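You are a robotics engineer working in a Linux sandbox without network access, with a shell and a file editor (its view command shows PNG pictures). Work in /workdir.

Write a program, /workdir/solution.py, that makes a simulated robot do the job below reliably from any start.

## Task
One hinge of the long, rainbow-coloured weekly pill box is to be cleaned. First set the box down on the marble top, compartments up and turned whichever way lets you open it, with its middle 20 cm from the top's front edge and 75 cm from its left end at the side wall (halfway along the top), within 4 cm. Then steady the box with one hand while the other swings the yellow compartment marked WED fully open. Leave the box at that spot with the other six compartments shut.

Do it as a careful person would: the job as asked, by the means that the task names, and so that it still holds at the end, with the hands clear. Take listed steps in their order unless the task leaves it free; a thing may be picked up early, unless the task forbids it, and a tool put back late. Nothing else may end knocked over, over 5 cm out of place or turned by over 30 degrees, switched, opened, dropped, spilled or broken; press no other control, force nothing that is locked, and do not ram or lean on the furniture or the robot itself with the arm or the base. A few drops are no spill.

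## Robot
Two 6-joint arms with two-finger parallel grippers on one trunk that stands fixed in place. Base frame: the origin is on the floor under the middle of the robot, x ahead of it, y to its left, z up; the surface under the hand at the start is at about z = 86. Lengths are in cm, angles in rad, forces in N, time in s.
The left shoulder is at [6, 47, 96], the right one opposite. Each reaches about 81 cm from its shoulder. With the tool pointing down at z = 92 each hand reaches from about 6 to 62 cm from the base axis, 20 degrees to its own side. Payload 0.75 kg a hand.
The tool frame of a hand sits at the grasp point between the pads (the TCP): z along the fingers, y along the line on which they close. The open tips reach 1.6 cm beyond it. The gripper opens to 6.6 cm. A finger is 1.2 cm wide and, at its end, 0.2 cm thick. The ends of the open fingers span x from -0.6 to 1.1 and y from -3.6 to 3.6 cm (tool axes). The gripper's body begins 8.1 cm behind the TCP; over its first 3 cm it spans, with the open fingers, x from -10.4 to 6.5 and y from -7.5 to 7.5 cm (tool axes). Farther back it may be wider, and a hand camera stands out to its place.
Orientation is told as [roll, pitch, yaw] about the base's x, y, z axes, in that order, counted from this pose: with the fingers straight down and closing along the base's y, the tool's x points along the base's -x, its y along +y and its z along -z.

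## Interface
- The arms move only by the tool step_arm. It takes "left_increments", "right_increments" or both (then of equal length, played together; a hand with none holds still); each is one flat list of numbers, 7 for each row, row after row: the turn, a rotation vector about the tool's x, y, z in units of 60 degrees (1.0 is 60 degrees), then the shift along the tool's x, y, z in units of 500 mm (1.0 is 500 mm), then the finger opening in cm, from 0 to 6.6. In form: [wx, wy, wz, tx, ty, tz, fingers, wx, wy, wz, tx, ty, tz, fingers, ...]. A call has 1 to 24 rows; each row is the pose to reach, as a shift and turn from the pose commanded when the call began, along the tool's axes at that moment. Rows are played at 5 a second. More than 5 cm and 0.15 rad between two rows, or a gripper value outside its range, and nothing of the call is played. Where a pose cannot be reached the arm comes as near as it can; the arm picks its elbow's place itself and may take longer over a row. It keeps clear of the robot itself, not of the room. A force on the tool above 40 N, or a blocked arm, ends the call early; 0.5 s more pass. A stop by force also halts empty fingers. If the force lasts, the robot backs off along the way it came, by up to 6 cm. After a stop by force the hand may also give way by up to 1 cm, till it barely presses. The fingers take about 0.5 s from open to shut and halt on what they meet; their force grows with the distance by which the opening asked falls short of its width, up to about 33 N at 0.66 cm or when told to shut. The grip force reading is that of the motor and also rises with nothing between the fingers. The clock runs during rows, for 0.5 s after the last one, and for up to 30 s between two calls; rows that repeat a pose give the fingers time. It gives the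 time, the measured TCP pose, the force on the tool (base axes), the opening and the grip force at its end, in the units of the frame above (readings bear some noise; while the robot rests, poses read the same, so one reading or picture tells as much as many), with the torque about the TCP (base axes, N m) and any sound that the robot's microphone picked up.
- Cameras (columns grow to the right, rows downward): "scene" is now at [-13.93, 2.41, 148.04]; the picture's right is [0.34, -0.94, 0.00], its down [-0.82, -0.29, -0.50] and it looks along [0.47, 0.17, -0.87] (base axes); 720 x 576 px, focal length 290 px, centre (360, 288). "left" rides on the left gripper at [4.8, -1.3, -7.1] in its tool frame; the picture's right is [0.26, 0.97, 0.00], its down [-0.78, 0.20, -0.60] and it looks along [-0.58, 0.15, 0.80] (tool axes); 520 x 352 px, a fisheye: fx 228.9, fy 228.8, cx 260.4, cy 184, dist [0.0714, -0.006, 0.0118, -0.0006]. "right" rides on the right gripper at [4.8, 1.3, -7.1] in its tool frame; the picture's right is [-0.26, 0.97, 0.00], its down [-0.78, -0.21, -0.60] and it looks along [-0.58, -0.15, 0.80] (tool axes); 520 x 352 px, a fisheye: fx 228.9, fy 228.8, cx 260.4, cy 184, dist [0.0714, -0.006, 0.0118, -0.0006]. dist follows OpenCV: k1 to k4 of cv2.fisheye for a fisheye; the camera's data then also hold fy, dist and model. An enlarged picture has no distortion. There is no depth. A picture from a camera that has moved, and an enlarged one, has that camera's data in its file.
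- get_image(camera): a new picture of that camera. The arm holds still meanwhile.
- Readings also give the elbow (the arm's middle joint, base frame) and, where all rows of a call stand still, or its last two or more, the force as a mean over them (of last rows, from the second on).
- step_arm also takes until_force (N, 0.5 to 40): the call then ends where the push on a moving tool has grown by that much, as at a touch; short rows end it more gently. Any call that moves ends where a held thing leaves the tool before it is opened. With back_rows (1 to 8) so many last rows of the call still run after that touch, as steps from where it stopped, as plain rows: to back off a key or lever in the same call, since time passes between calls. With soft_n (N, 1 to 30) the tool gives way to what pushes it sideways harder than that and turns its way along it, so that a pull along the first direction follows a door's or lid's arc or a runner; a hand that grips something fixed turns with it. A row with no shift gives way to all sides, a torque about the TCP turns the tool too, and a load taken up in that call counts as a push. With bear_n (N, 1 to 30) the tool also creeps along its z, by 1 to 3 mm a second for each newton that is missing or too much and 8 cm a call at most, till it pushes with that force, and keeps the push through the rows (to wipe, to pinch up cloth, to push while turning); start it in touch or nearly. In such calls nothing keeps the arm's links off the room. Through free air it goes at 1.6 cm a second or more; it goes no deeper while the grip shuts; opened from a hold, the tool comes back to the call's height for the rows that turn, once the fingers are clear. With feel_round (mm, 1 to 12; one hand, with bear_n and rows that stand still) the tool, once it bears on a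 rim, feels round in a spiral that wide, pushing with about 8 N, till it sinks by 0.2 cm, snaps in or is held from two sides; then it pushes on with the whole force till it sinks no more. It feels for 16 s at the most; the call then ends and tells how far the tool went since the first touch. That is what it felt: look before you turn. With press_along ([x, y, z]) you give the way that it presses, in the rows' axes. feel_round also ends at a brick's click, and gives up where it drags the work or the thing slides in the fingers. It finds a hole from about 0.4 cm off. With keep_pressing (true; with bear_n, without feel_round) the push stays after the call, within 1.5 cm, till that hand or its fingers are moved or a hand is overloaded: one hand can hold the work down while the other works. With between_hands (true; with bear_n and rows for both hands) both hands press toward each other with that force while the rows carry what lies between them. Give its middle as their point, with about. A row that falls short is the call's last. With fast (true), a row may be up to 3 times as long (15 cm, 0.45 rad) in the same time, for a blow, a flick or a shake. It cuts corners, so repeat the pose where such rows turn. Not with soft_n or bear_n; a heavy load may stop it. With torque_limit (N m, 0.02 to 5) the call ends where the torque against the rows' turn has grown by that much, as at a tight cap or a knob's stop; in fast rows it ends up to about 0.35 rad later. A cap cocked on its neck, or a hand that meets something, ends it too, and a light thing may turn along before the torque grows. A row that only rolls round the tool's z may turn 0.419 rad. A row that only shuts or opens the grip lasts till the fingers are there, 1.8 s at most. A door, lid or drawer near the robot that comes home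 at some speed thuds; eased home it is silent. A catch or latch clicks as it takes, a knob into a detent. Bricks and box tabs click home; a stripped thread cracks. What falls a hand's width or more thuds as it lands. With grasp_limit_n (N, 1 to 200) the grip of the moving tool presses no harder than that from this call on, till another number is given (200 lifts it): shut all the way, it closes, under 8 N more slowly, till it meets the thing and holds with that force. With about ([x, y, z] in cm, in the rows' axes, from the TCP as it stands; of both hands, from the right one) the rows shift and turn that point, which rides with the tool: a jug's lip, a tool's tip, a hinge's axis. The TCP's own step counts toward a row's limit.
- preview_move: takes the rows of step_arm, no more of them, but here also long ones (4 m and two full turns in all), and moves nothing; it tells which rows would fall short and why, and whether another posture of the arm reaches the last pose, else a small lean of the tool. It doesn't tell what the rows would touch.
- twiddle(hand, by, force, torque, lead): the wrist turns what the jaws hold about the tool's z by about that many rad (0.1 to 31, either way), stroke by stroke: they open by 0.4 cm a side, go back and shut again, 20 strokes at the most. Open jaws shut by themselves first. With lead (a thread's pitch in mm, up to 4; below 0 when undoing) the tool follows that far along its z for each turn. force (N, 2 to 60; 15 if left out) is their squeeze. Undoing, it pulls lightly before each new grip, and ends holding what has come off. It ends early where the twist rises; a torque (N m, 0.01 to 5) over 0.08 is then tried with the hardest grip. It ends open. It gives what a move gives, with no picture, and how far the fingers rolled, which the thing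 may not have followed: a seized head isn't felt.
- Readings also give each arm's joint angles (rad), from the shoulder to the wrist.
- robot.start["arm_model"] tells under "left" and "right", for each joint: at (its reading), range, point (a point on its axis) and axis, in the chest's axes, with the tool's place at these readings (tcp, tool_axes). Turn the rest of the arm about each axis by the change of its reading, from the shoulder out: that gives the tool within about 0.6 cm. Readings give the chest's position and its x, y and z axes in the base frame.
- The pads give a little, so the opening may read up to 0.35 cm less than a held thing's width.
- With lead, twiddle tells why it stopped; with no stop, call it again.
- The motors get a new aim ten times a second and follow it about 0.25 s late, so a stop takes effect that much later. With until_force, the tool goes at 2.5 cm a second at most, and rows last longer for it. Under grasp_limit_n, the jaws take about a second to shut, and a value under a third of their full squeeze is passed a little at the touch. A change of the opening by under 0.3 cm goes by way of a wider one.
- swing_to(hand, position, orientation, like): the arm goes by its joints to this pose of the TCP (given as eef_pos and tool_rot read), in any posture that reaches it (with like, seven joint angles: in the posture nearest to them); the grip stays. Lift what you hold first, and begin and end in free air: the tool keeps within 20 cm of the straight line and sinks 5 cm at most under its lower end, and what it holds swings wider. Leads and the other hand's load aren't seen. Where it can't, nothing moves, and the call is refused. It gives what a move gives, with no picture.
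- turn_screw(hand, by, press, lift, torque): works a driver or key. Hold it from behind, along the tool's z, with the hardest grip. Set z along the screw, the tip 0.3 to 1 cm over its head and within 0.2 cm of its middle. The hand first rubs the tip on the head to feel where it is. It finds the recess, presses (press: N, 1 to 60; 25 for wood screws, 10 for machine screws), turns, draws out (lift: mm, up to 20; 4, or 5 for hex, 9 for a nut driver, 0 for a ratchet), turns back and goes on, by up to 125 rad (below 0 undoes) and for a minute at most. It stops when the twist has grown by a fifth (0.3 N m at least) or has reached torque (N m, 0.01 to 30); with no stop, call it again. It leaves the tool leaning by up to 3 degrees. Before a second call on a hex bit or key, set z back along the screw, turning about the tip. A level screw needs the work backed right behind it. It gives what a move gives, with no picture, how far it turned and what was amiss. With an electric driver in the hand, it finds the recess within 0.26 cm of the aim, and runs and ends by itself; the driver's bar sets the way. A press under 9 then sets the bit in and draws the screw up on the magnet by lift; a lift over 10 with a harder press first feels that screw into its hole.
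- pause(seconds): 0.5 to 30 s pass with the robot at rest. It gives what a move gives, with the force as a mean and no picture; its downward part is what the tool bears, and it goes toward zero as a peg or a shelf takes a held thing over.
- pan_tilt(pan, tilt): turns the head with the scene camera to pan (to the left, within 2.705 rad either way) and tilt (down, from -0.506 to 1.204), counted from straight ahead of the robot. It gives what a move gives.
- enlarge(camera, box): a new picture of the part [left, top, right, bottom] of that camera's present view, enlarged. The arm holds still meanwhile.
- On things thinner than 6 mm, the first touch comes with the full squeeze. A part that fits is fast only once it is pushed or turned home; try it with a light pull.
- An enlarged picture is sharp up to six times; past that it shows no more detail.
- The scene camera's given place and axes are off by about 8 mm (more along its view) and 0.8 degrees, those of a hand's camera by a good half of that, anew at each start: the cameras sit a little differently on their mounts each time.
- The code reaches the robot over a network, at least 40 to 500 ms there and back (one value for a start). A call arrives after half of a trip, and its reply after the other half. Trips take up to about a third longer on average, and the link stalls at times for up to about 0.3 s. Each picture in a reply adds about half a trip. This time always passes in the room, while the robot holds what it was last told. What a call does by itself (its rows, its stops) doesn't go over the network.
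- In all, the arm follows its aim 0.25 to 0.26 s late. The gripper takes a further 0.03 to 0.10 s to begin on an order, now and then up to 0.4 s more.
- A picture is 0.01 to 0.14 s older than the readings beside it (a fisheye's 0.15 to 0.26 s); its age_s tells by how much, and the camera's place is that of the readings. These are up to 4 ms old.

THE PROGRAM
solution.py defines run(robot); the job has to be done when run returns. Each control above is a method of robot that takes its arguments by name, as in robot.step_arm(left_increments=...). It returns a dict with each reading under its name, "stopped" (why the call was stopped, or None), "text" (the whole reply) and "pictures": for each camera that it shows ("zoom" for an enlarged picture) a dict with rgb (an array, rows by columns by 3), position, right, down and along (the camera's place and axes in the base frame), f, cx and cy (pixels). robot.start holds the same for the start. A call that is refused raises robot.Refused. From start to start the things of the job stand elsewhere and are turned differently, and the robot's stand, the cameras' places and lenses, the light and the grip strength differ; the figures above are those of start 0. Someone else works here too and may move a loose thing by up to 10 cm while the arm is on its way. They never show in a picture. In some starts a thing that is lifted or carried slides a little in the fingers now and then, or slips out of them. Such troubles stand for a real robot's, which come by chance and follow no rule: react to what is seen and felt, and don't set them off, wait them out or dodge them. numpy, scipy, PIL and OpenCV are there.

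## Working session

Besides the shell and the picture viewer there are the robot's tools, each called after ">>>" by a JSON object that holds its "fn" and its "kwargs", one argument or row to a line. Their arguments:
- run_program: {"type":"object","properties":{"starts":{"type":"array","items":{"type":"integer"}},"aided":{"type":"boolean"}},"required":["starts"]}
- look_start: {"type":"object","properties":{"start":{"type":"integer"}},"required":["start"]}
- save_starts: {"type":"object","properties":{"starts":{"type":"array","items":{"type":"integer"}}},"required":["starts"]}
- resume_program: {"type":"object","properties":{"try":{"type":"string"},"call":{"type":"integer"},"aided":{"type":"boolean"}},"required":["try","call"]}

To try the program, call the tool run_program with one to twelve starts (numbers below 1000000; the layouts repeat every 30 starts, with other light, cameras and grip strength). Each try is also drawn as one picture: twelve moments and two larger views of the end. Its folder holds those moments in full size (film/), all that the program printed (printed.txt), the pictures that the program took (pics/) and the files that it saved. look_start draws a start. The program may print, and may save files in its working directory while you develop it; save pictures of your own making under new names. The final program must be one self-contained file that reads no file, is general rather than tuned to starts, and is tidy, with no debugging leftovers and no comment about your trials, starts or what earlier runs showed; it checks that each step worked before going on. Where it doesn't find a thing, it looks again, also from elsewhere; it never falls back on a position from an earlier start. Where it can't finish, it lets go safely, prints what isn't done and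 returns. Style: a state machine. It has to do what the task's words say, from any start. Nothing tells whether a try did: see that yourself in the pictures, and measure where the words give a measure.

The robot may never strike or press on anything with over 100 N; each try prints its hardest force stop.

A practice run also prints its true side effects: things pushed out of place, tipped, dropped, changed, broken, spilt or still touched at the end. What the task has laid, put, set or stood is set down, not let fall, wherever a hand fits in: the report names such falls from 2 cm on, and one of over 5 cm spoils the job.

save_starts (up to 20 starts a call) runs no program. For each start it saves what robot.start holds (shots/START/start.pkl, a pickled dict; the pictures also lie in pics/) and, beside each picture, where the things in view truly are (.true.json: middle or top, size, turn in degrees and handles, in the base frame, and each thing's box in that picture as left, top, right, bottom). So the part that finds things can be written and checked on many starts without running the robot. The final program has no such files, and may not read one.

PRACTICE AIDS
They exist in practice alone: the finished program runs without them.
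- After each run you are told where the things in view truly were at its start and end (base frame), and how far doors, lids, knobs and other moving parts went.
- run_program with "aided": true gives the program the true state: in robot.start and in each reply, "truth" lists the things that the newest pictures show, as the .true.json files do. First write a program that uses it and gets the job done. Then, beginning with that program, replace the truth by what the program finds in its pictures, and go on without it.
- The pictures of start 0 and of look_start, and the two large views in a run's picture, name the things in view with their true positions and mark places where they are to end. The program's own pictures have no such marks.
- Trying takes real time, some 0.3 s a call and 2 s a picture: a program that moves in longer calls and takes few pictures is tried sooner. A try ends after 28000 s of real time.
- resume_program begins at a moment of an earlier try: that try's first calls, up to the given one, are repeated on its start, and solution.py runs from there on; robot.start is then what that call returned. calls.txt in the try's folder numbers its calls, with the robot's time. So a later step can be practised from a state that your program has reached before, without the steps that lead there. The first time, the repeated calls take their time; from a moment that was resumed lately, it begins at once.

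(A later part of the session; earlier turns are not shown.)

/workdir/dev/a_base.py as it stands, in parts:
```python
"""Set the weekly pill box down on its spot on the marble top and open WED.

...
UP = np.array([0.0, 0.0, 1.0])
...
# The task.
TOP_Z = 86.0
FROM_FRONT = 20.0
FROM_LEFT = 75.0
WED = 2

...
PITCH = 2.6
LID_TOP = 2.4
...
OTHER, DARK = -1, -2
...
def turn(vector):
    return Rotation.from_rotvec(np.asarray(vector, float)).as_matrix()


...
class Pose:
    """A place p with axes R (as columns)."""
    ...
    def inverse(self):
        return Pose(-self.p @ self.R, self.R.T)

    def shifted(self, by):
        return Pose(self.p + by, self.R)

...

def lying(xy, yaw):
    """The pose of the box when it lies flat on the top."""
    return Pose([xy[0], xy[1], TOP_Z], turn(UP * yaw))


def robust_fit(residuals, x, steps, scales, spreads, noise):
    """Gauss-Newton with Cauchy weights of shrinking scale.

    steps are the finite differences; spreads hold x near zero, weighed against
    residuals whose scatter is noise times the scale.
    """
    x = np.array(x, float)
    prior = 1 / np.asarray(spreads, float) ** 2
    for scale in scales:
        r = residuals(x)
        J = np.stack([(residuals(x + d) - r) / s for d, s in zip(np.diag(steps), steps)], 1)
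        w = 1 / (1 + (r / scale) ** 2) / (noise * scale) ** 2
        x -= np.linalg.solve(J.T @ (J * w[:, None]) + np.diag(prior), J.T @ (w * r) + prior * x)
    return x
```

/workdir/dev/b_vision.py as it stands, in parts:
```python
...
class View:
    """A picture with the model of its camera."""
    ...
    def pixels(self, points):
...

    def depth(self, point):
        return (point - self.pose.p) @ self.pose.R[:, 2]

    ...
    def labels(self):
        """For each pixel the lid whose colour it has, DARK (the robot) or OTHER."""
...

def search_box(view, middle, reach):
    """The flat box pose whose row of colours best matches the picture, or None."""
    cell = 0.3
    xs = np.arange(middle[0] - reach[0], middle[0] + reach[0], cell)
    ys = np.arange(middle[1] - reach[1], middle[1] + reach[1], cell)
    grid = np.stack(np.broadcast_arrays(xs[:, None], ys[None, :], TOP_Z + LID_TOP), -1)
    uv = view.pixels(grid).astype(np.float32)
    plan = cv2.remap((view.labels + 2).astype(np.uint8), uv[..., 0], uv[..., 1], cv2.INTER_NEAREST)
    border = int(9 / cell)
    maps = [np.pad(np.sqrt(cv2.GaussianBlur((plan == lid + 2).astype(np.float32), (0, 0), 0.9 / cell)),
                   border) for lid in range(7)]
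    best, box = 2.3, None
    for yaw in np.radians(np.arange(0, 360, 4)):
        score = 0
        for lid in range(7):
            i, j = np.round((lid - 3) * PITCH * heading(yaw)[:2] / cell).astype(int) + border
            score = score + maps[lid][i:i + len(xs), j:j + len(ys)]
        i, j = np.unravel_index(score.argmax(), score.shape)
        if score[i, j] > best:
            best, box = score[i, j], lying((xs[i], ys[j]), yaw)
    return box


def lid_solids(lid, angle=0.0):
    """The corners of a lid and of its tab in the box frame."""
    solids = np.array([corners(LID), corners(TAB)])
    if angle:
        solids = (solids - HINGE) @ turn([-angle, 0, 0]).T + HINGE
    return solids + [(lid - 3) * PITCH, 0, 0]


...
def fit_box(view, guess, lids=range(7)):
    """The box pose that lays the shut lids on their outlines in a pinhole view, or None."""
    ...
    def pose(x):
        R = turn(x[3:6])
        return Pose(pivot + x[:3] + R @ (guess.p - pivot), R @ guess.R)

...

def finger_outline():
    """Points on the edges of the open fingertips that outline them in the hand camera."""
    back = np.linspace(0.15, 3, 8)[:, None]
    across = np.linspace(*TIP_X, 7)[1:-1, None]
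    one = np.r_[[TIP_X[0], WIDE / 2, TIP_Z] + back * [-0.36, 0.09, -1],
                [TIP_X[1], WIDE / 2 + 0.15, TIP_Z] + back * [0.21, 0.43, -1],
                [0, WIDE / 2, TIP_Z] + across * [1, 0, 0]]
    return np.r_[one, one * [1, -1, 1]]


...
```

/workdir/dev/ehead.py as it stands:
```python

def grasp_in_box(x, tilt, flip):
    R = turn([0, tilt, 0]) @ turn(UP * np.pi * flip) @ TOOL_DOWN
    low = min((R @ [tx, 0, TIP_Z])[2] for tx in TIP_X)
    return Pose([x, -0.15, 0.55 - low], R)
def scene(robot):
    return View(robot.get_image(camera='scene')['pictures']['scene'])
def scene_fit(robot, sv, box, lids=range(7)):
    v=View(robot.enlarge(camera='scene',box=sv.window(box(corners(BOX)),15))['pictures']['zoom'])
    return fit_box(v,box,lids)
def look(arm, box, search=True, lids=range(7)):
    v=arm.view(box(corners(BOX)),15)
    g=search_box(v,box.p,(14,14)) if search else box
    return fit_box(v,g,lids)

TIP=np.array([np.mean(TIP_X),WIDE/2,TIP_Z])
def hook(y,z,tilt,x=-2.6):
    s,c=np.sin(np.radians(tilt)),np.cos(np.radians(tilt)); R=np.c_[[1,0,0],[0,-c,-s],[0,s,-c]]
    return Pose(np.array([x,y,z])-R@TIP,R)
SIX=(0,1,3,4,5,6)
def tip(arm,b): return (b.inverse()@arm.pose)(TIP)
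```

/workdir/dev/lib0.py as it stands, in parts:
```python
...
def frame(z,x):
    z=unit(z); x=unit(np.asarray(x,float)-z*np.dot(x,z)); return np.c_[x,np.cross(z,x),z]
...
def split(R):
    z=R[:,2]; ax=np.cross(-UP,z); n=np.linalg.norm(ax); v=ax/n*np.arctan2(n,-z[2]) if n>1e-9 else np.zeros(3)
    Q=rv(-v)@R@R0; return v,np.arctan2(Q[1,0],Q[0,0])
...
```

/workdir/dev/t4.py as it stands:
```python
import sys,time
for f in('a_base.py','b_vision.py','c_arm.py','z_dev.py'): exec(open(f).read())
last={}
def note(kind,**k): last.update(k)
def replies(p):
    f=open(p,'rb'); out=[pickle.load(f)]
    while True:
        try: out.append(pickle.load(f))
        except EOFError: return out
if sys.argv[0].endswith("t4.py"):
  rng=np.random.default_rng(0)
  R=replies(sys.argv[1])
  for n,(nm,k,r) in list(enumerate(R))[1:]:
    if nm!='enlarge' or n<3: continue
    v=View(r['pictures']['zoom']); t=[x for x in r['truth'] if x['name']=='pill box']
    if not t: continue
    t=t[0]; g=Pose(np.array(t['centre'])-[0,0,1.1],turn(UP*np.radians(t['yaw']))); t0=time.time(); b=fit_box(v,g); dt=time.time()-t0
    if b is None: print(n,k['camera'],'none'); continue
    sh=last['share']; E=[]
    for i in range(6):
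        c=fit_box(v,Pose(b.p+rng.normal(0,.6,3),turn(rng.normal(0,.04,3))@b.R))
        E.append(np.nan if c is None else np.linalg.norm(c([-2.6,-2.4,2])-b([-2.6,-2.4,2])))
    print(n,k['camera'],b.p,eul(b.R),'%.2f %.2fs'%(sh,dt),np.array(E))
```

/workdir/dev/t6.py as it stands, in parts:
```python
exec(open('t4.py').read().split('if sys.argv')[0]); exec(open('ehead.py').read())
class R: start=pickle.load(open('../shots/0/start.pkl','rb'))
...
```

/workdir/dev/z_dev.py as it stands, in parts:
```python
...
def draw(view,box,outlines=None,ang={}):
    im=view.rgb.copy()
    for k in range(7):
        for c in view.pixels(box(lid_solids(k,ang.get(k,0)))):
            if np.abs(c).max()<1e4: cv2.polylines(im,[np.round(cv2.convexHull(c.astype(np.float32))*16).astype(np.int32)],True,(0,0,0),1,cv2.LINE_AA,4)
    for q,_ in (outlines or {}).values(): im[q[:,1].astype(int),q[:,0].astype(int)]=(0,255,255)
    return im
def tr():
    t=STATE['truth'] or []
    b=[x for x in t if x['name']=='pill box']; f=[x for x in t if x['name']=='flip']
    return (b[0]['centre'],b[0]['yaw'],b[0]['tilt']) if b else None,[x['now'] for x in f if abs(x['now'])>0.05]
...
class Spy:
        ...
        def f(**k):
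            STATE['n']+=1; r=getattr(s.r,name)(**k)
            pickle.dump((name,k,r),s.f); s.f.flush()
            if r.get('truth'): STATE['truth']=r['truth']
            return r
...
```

View /tmp/m1.png

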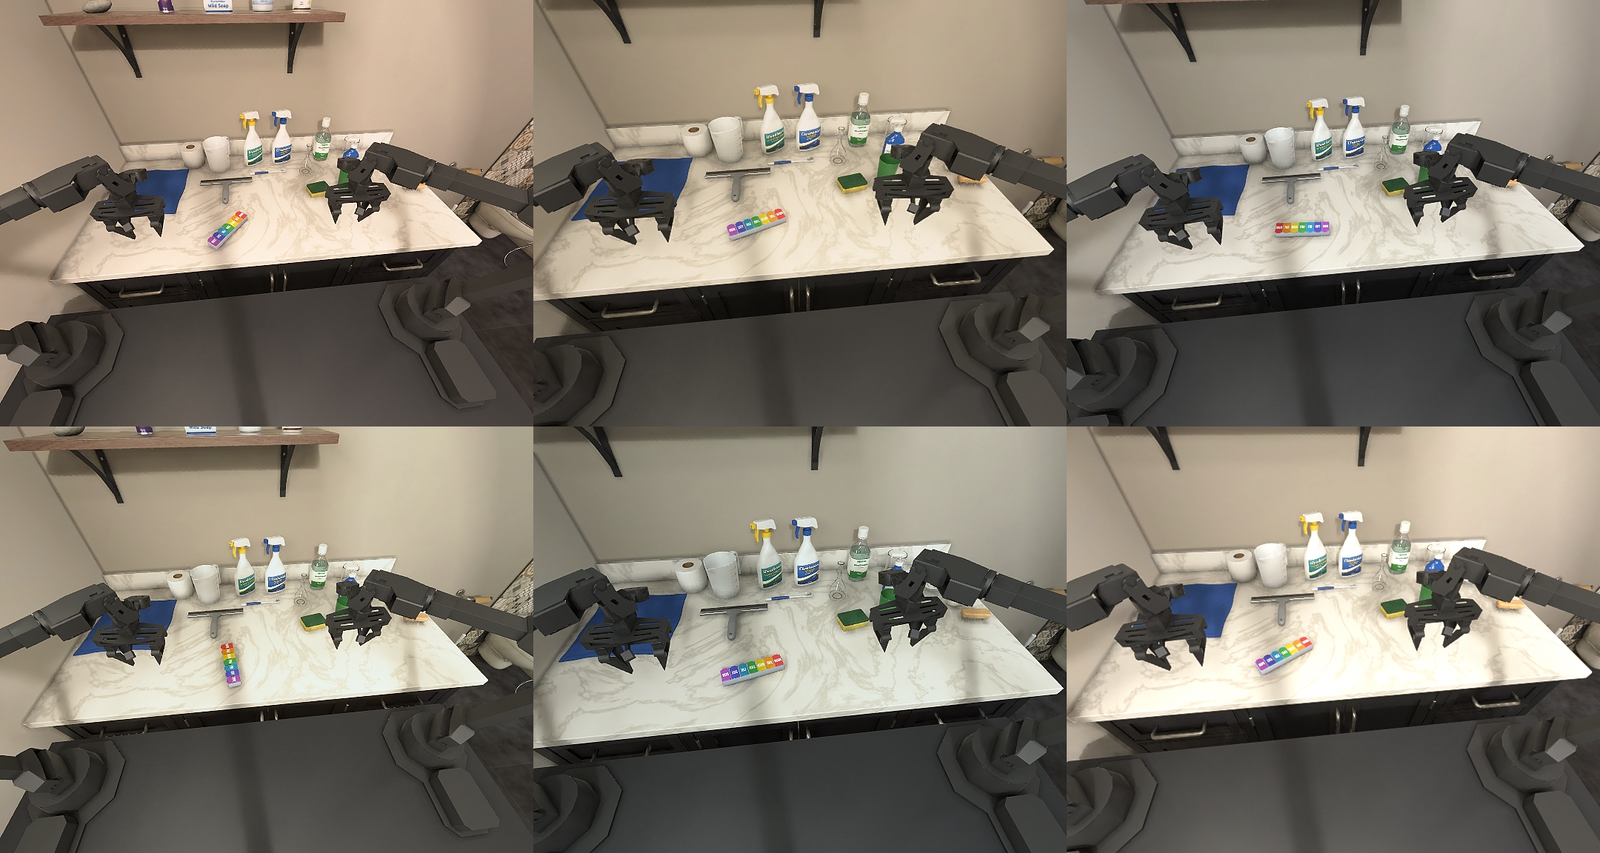

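View /tmp/m2.png

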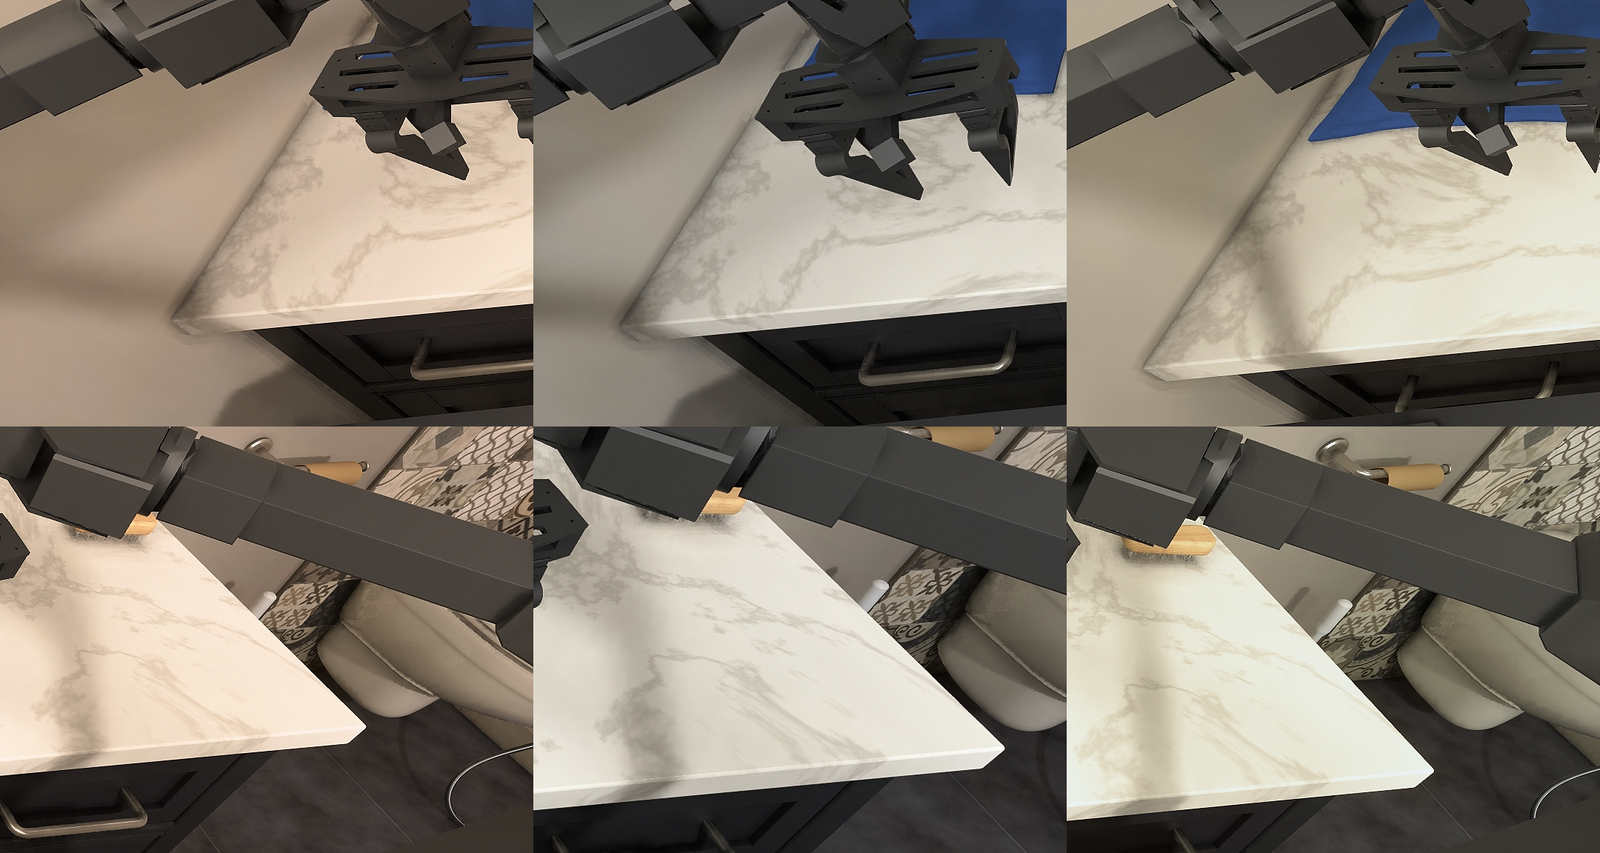

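```bash
cd /workdir/dev && cat > t7.py <<'EOF'
exec(open('t4.py').read().split('if sys.argv')[0])
import matplotlib
EOF
python3 t7.py 2>&1 | tail -1
cat > t7.py <<'EOF'
exec(open('t4.py').read().split('if sys.argv')[0])
ims=[]
for i in range(12):
    R=replies(f'../runs/011_start{i}/replies.pkl'); v=View(R[4][2]['pictures']['scene'])
    top=[t for t in R[0]['truth'] if t['name']=='marble top'][0]['top']
    xs=np.arange(80,10,-.25); ys=np.arange(95,-110,-.25)
    g=np.stack(np.broadcast_arrays(xs[:,None],ys[None],86.),-1); uv=v.pixels(g).astype(np.float32)
    p=cv2.remap(v.rgb,uv[...,0],uv[...,1],cv2.INTER_LINEAR)
    for x,y in((top[0]-36,top[1]+75),(top[0]-36,top[1]-75)): cv2.circle(p,(int((95-y)*4),int((80-x)*4)),3,(255,0,0),-1)
    ims.append(p)
cv2.imwrite('/tmp/m1.png',np.vstack([np.hstack(ims[k:k+2]) for k in range(0,8,2)])[...,::-1])
EOF
python3 t7.py
```

```text
ModuleNotFoundError: No module named 'matplotlib'
```

View /tmp/m1.png

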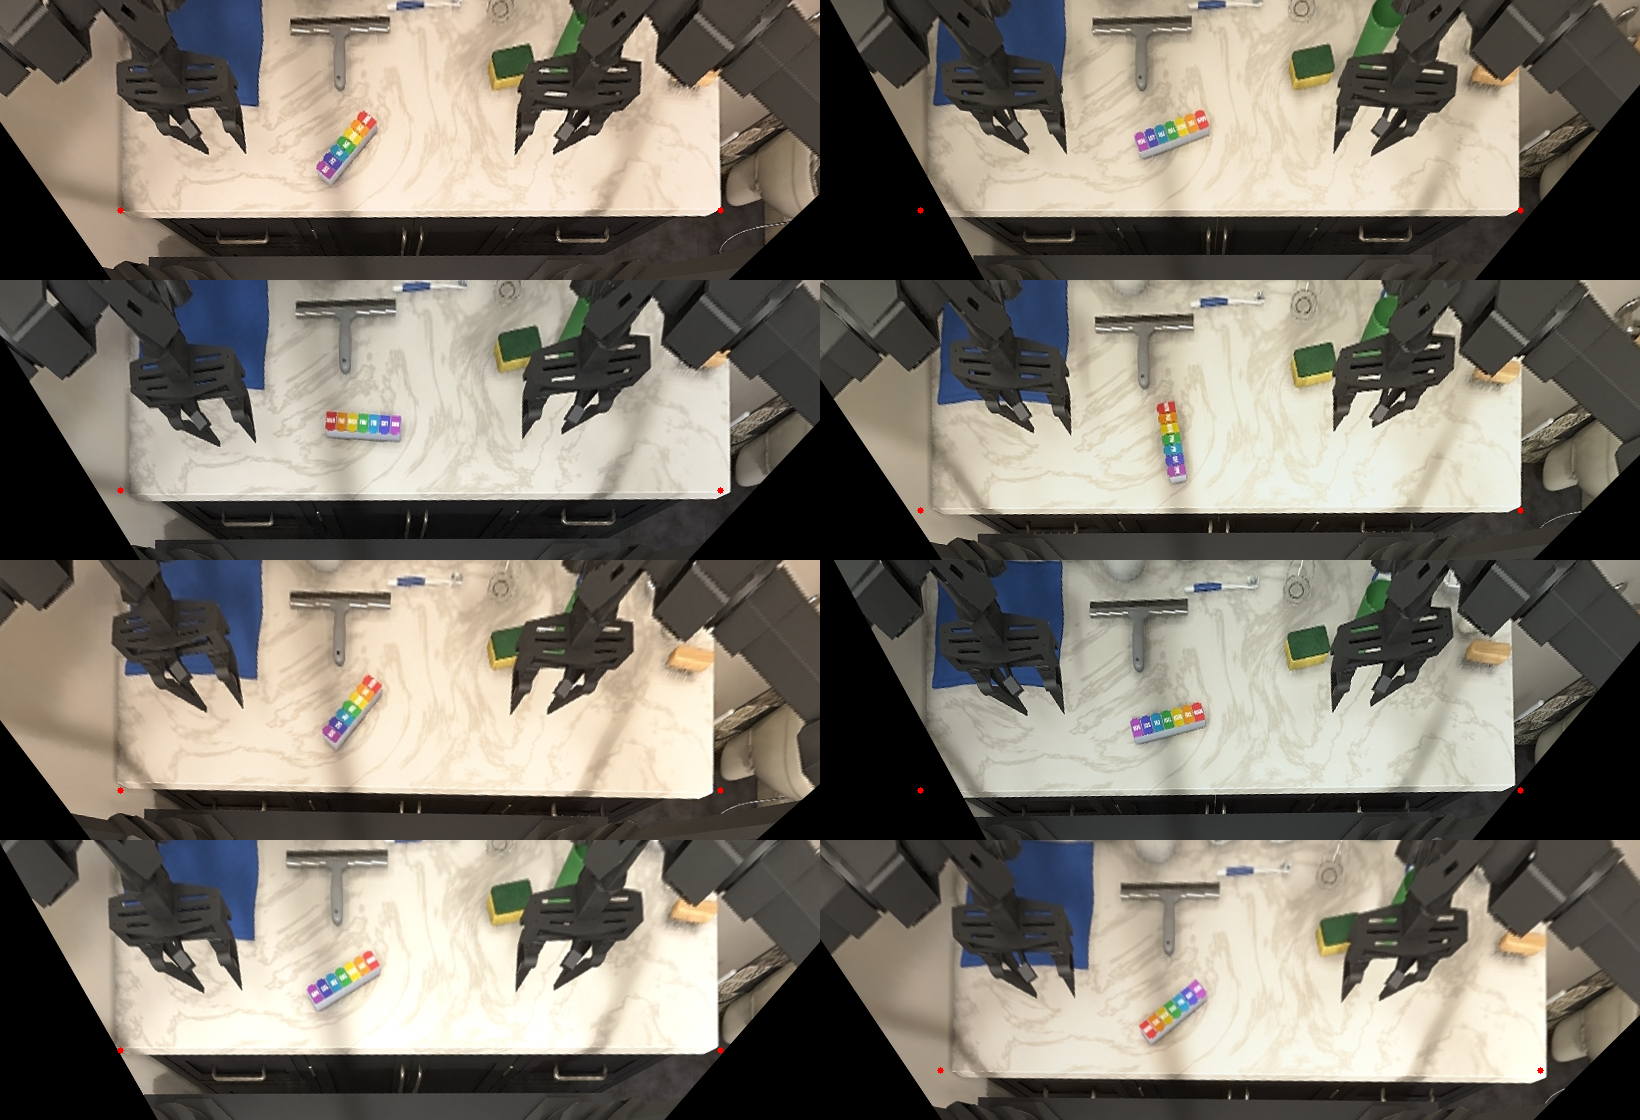

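```bash
cd /workdir/dev && python3 - <<'EOF'
s=open('a_base.py').read()
s=s.replace("""TOP_Z = 86.0
""","""TOP_Z = 86.0
TOP_LENGTH = 150.0
TOP_THICKNESS = 3.0
""")
s=s.replace('''def lying(xy, yaw):
    """The pose of the box when it lies flat on the top."""''','''def nudge(x):
    """The pose given by a shift and a rotation vector."""
    return Pose(x[:3], turn(x[3:6]))


def lying(xy, yaw):
    """A level pose on the top."""''')
open('a_base.py','w').write(s)
s=open('b_vision.py').read()
s=s.replace('''    def depth(self, point):''','''    def sample(self, image, points, outside):
        """The values of an image of this view at a grid of points."""
        uv = self.pixels(points).astype(np.float32)
        return cv2.remap(image, uv[..., 0], uv[..., 1], cv2.INTER_NEAREST, borderValue=outside)

    def depth(self, point):''')
s=s.replace('''    uv = view.pixels(grid).astype(np.float32)
    plan = cv2.remap((view.labels + 2).astype(np.uint8), uv[..., 0], uv[..., 1], cv2.INTER_NEAREST)
''','''    plan = view.sample(view.labels.astype(np.int16), grid, OTHER)
''').replace("(plan == lid + 2)","(plan == lid)")
s=s.replace('''def search_box(view, middle, reach):''','''def find_edge(view, frame, across, along, slants, pattern, least):
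    """The ends of the straight edge that best shows a pattern of brightness across it, or None.

    The edge runs along the frame's y; the pattern gives weights by distance along its x.
    """
    cell = 0.2
    shade = np.log(cv2.GaussianBlur(view.rgb.astype(np.float32).mean(2), (0, 0), 0.7) + 5)
    xs, ys = np.arange(*across, cell), np.linspace(*along, 40)
    best, ends = least, None
    for slant in np.radians(slants):
        grid = frame(np.stack(np.broadcast_arrays(xs[:, None] + np.tan(slant) * (ys - ys.mean()), ys, 0), -1))
        plan = view.sample(shade, grid, np.nan)
        match = sum(weight * np.roll(plan, -round(gap / cell), 0) for gap, weight in pattern)
        score = np.sort(np.nan_to_num(match), 1)[10:-10, 5:-10].mean(1)
        if score.max() > best:
            best, ends = score.max(), grid[score.argmax() + 10, [0, -1]]
    note("edge", best=best, ends=ends)
    return ends


def top_edges(view):
    """Those of the marble top's front edge and two ends that the view shows."""
    step = ((-0.8, -1), (-0.4, -1), (0.4, 1), (0.8, 1))
    crease = ((-1.6, 1), (-0.2, -1), (0.2, -1), (1.6, 1))
    underside = Pose(UP * (TOP_Z - TOP_THICKNESS), np.eye(3))
    front = find_edge(view, underside, (12, 50), (-55, 45), np.arange(-15, 15, 0.2), step, 1.5)
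    if front is None:
        return {}
    sideways = lying(front.mean(0), np.arctan2(*(front[1] - front[0])[1::-1]))
    slants = np.arange(-3, 3.1, 0.25)
    edges = {"front": front,
             "right": find_edge(view, sideways, (-105, -50), (-25, -3), slants, step, 1.0),
             "left": find_edge(view, sideways, (50, 105), (-22, -3), slants, crease, 0.15)}
    return {name: ends for name, ends in edges.items() if ends is not None}


def fit_top(views):
    """The pose of the top's front left corner and the scene camera's error on its mount, or None."""
    seen = [(view, name, ends) for view in views for name, ends in top_edges(view).items()]
    means = {name: ends.mean(0) for _, name, ends in seen}
    if len(means) < 3:
        return None
    first = np.array([means["front"][0], means["left"][1]])
    lines = {"front": (0, 0), "left": (1, 0), "right": (1, -TOP_LENGTH)}

    def corner(x):
        return lying(first + x[6:8], x[8])

    def residuals(x):
        parts = []
        for view, name, ends in seen:
            eye = view.pose @ nudge(x)
            rays = eye(view.pose.inverse()(ends)) - eye.p
            points = eye.p + rays * (ends[:, 2:] - eye.p[2]) / rays[:, 2:]
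            axis, place = lines[name]
            parts.append(corner(x).inverse()(points)[:, axis] - place)
        return np.concatenate(parts)

    x = robust_fit(residuals, np.zeros(9), [0.01] * 3 + [0.001] * 3 + [0.01, 0.01, 0.001],
                   (8, 4, 2, 1, 0.5, 0.5, 0.5), [0.6, 0.6, 1] + [0.012] * 3 + [50, 50, 1], 0.4)
    agreed = np.abs(residuals(x)).reshape(-1, 2).max(1) < 0.8
    note("top", x=x, residuals=residuals(x))
    if len({name for (_, name, _), good in zip(seen, agreed) if good}) < 3:
        return None
    return corner(x), nudge(x)


def search_box(view, middle, reach):''')
open('b_vision.py','w').write(s)
EOF
cat > t8.py <<'EOF'
exec(open('t4.py').read().split('if sys.argv')[0])
ed=[]
def note(kind,**k):
    last.update(k)
    if kind=='edge': ed.append(round(float(k['best']),2) if k['ends'] is not None else None)
for i in range(12):
    R=replies(f'../runs/011_start{i}/replies.pkl'); v=View(R[4][2]['pictures']['scene']); v0=View(R[0]['pictures']['scene'])
    top=[t for t in R[0]['truth'] if t['name']=='marble top'][0]['top']; bt=[t for t in R[0]['truth'] if t['name']=='pill box'][0]
    ed.clear(); t0=time.time(); f=fit_top([v0,v]); dt=time.time()-t0
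    if f is None: print(i,'none',ed,last.get('residuals')); continue
    c,e=f; res=last['residuals']; x=last['x']; g=c([20,-75,0]); ge=g[:2]-[top[0]-16,top[1]]
    z=View(R[7][2]['pictures']['zoom']); z.pose=z.pose@e
    b=fit_box(z,lying(bt['centre'],np.radians(bt['yaw']))); m=b([0,0,2.4]); m=z.pose.p+(m-z.pose.p)*(88.4-z.pose.p[2])/(m-z.pose.p)[2]
    print(i,'goal err',ge,'yaw %.1f'%np.degrees(c.yaw),'box err',m[:2]-bt['centre'][:2],'z %.2f'%b.p[2],'rel',ge-(m[:2]-bt['centre'][:2]),'maxres %.2f'%abs(res).max(),ed,'%.1fs'%dt)
EOF
python3 t8.py
```

```text
0 goal err [ 0.87 -0.32] yaw 0.1 box err [ 0.32 -0.23] z 85.83 rel [ 0.55 -0.08] maxres 0.24 [3.46, None, 0.32, 3.39, 1.63, 0.37] 0.9s
1 goal err [ 0.12 -2.92] yaw 0.8 box err [-0.49 -1.13] z 85.86 rel [ 0.6  -1.79] maxres 0.34 [3.41, None, None, 3.36, 1.89, 0.2] 0.9s
2 goal err [ 0.17 -0.38] yaw -0.2 box err [-0.29 -0.3 ] z 86.14 rel [ 0.47 -0.08] maxres 0.14 [3.52, None, 0.35, 3.51, 1.77, 0.4] 0.9s
3 goal err [ 0.38 -0.44] yaw -0.1 box err [-0.12 -0.35] z 86.34 rel [ 0.51 -0.09] maxres 0.11 [3.48, None, 0.33, 3.47, 1.8, 0.43] 0.8s
4 goal err [ 0.69 -0.79] yaw -1.0 box err [ 0.78 -0.88] z 86.12 rel [-0.1  0.1] maxres 0.46 [3.37, None, 0.31, 3.46, 1.82, 0.37] 0.9s
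5 goal err [0.97 0.43] yaw 1.0 box err [0.16 0.47] z 85.75 rel [ 0.81 -0.04] maxres 0.24 [3.62, None, 0.31, 3.65, 2.03, None] 0.8s
6 goal err [0.65 0.42] yaw 0.3 box err [0.23 0.24] z 86.18 rel [0.42 0.18] maxres 21.51 [3.27, None, 0.52, 3.26, 1.58, 0.38] 0.8s
7 goal err [ 0.87 -0.5 ] yaw -0.8 box err [ 0.9 -0.7] z 86.32 rel [-0.04  0.2 ] maxres 0.18 [3.36, None, 0.31, 3.49, 2.04, 0.41] 0.7s
8 goal err [0.48 0.33] yaw 0.5 box err [-0.15  0.35] z 85.97 rel [ 0.63 -0.02] maxres 0.14 [3.47, None, 0.3, 3.38, 1.7, 0.38] 1.9s
9 goal err [0.81 0.77] yaw -0.1 box err [0.71 0.1 ] z 86.34 rel [0.1  0.66] maxres 0.23 [3.46, None, 0.29, 3.39, 1.78, 0.41] 1.5s
10 goal err [0.73 0.05] yaw 0.0 box err [ 0.33 -0.24] z 86.17 rel [0.4  0.29] maxres 0.28 [3.31, None, 0.3, 3.36, 1.79, 0.42] 1.4s
11 goal err [ 0.28 -0.03] yaw -0.2 box err [0.1  0.03] z 86.05 rel [ 0.19 -0.06] maxres 0.43 [3.65, None, 0.29, 3.6, 2.0, 0.41] 1.2s
```

```bash
cd /workdir/dev && sed -i 's/TOP_THICKNESS = 3.0/TOP_THICKNESS = 2.0/' a_base.py && sed -i 's/slants, crease, 0.15)/slants, crease, 0.22)/' b_vision.py && python3 - <<'EOF'
s=open('b_vision.py').read()
s=s.replace('''def finger_outline():''','''def lid_angle(view, box, lid):
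    """The angle at which a lid best covers the pixels of its colour, or None if it does not show."""
    colour = (view.labels == lid).astype(np.uint8)
    for contour in cv2.findContours(colour, cv2.RETR_EXTERNAL, cv2.CHAIN_APPROX_SIMPLE)[0]:
        cv2.fillPoly(colour, [contour], 1)
    weights = np.where(colour, 1.0, np.where(view.labels == DARK, 0.0, -0.5))
    angles = np.radians(np.arange(-4, 136, 1.5))
    scores = []
    for angle in angles:
        cover = np.zeros_like(colour)
        for solid in view.pixels(box(lid_solids(lid, angle))):
            hull = cv2.convexHull(np.clip(solid * 16, -1e5, 1e5).astype(np.int32))
            cv2.fillConvexPoly(cover, hull, 1, shift=4)
        scores.append(weights[cover > 0].sum())
    area = max(scores) * (view.depth(box([(lid - 3) * PITCH, 0, LID_TOP])) / view.f) ** 2
    note("angle", lid=lid, area=area, angle=np.degrees(angles[np.argmax(scores)]))
    return angles[np.argmax(scores)] if area > 0.4 else None


def finger_outline():''')
open('b_vision.py','w').write(s)
EOF
grep -E "tip|play|left" ../runs/010_start14/printed.txt | cut -c1-170 | head -24
cat > t9.py <<'EOF'
exec(open('t4.py').read().split('if sys.argv')[0]); exec(open('ehead.py').read())
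R=replies('../runs/010_start14/replies.pkl'); b=lying((46.3,-12),np.radians(-121)).shifted(UP*.7); ims=[]
for n,(nm,k,r) in list(enumerate(R))[1:]:
    if nm!='enlarge': continue
    v=View(r['pictures']['zoom']); g=b if k['camera']=='left' else lying((48.3,-10),np.radians(-118))
    c=fit_box(v,g,SIX); STATE['truth']=r['truth']
    if c is None: print(n,'none'); continue
    if k['camera']=='left': b=c
    t0=time.time(); o=[]
    for l in range(7):
        lid_angle(v,c,l); o.append('%.0f(%.1f)'%(last['angle'],last['area']))
    print(n,k['camera'],*o,tr()[1],'%.1fs'%(time.time()-t0)); ims.append(cv2.resize(draw(v,c,None,{2:lid_angle(v,c,2) or 0}),(400,400)))
while len(ims)%4: ims.append(ims[0]*0)
cv2.imwrite('/tmp/m1.png',np.vstack([np.hstack(ims[k:k+4]) for k in range(0,len(ims),4)])[...,::-1])
EOF
python3 t9.py
```

```text
tip [-2.67 -3.16  1.42]
  [2] left t=75.3 p [46.39 -8.63 91.57] err [-0.19 -0.08  0.32] dq [ -1  -9   4 -14  -4   9] mv [0 0 0 0 0 0] F [-13.3, 23.7, 1.1] w 6.6 0.1 sp 5.6 b 0.58  
tip [-2.51 -2.14  1.35] (-2.0, 1.4)
  [4] left t=78.4 p [46.43 -8.47 92.24] err [-0.22  0.16 -2.98] dq [-1 37  9 -8 -2  2] mv [ -1 -55 -11 -16  18  25] F [0.2, 1.0, -9.4] w 6.6 0.1 sp 5.5 b 0.60  
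tip [-2.71 -2.22  2.  ] (-2.0, 2.7)
  [6] left t=82.2 p [46.78 -8.82 93.55] err [-0.13  0.15 -3.04] dq [  0  40   4 -14   4   7] mv [  0  -5 -21  13  -2  -6] F [0.6, 1.1, -8.4] w 6.6 0.0 sp 5.2 b 0.61  
tip [-2.54 -1.78  3.22] (-1.6, 3.5)
  [8] left t=85.6 p [47.58 -9.37 94.81] err [-0.22 -0.02  0.25] dq [ -3  -8   7   2   0 -11] mv [  7  54 -24  56 -24 -29] F [-9.5, 15.6, 1.3] w 6.6 0.0 sp 4.9 b 0.58  
tip [-2.53 -0.52  4.41] (-0.7, 4.4)
  [10] left t=88.5 p [48.45 -9.79 95.07] err [-0.31  0.06  0.09] dq [-5 -8  9 -2  8 -3] mv [  7  26 -36  61 -20 -42] F [-12.3, 21.0, 2.9] w 6.6 0.1 sp 4.5 b 0.57  
tip [-2.68  0.63  4.74] (0.7, 4.9)
  [12] left t=91.6 p [ 49.61 -10.52  95.47] err [-0.22  0.02  0.25] dq [ -4  -6  -1 -14  13  10] mv [  8  39 -52  60 -23 -43] F [-9.3, 16.4, 3.2] w 6.6 0.2 sp 3.8 b 0.55 
tip [-2.67  2.25  5.13] (2.1, 5)
  [14] left t=94.5 p [ 50.18 -10.95  95.25] err [-0.19 -0.04  0.25] dq [ -2  -7   3 -12   2   7] mv [  3  25 -19  73 -19 -61] F [-8.4, 13.6, 4.2] w 6.6 0.1 sp 3.7 b 0.52 
tip [-2.65  3.22  4.88] (3, 4.9)
  [16] left t=97.0 p [ 50.53 -11.29  95.06] err [-0.    0.09  0.19] dq [ 0 -4  0 -8  6  3] mv [ -5  26 -34  33   8 -19] F [-13.3, 25.3, 4.4] w 6.6 0.0 sp 3.3 b 0.53  
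tip [-2.58  3.68  4.73] (3.8, 4.8)
  [18] left t=99.8 p [ 49.77 -10.83  95.21] err [ 0.11 -0.1  -2.56] dq [ -1  43 -10  11   5 -15] mv [  0 -87  56 -99   1  78] F [14.6, -25.5, -5.7] w 6.6 0.0 sp 3.8 b 0.5
tip [-2.5   2.55  4.9 ] (2.5, 5)
  [20] left t=103.7 p [47.69 -9.81 96.31] err [ 0.15 -0.17 -2.35] dq [  1  41 -13  -7   2   1] mv [ -18  -82   71 -147   59  124] F [14.0, -24.5, -4.3] w 6.6 0.0 sp 4.5 b
tip [-2.17 -0.26  5.95] (0, 6)
1 left 0(4.5) 0(7.2) 0(8.0) 0(9.2) 0(10.9) 0(3.1) -4(0.0) [] 0.6s
3 left 0(4.4) 0(7.5) 0(8.3) 0(9.6) 0(11.5) 0(6.2) -4(0.0) [] 0.6s
5 left 0(4.6) 0(7.9) 0(8.6) 0(10.0) 0(11.9) 0(6.6) -4(0.0) [0.4] 0.5s
7 left 0(4.9) 0(5.0) 17(5.0) 0(10.4) 0(12.1) -1(12.3) 0(7.6) [18.6] 0.7s
9 left -1(5.5) 0(1.0) 44(0.5) 0(11.3) 2(13.3) -1(14.4) 0(13.5) [44.5] 0.6s
11 left -1(3.2) -1(1.4) 62(1.4) 0(12.4) -2(14.8) -1(18.0) 2(13.8) [62.4] 0.6s
13 left -4(1.3) -2(1.4) 95(4.9) 2(13.9) -2(17.2) -1(18.5) 4(5.0) [96.2] 1.2s
15 left -4(0.7) -2(2.3) 112(5.0) -2(15.0) -2(19.5) 2(11.9) 6(2.8) [114.9] 1.5s
17 left -4(0.8) 0(3.1) 125(4.8) -2(15.8) -2(19.9) 4(5.8) 11(0.9) [125.0] 0.9s
19 left -4(1.4) 6(1.9) 126(6.1) -2(14.0) -2(17.6) 0(17.4) 6(4.7) [125.0] 0.7s
21 left -1(3.1) -2(1.2) 122(8.4) 0(11.7) 2(13.5) -1(14.4) 0(14.2) [125.0] 1.1s
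22 scene 0(0.3) -4(0.0) 122(6.9) 0(7.8) 0(8.0) -2(2.3) 26(0.0) [125.0] 1.6s
```

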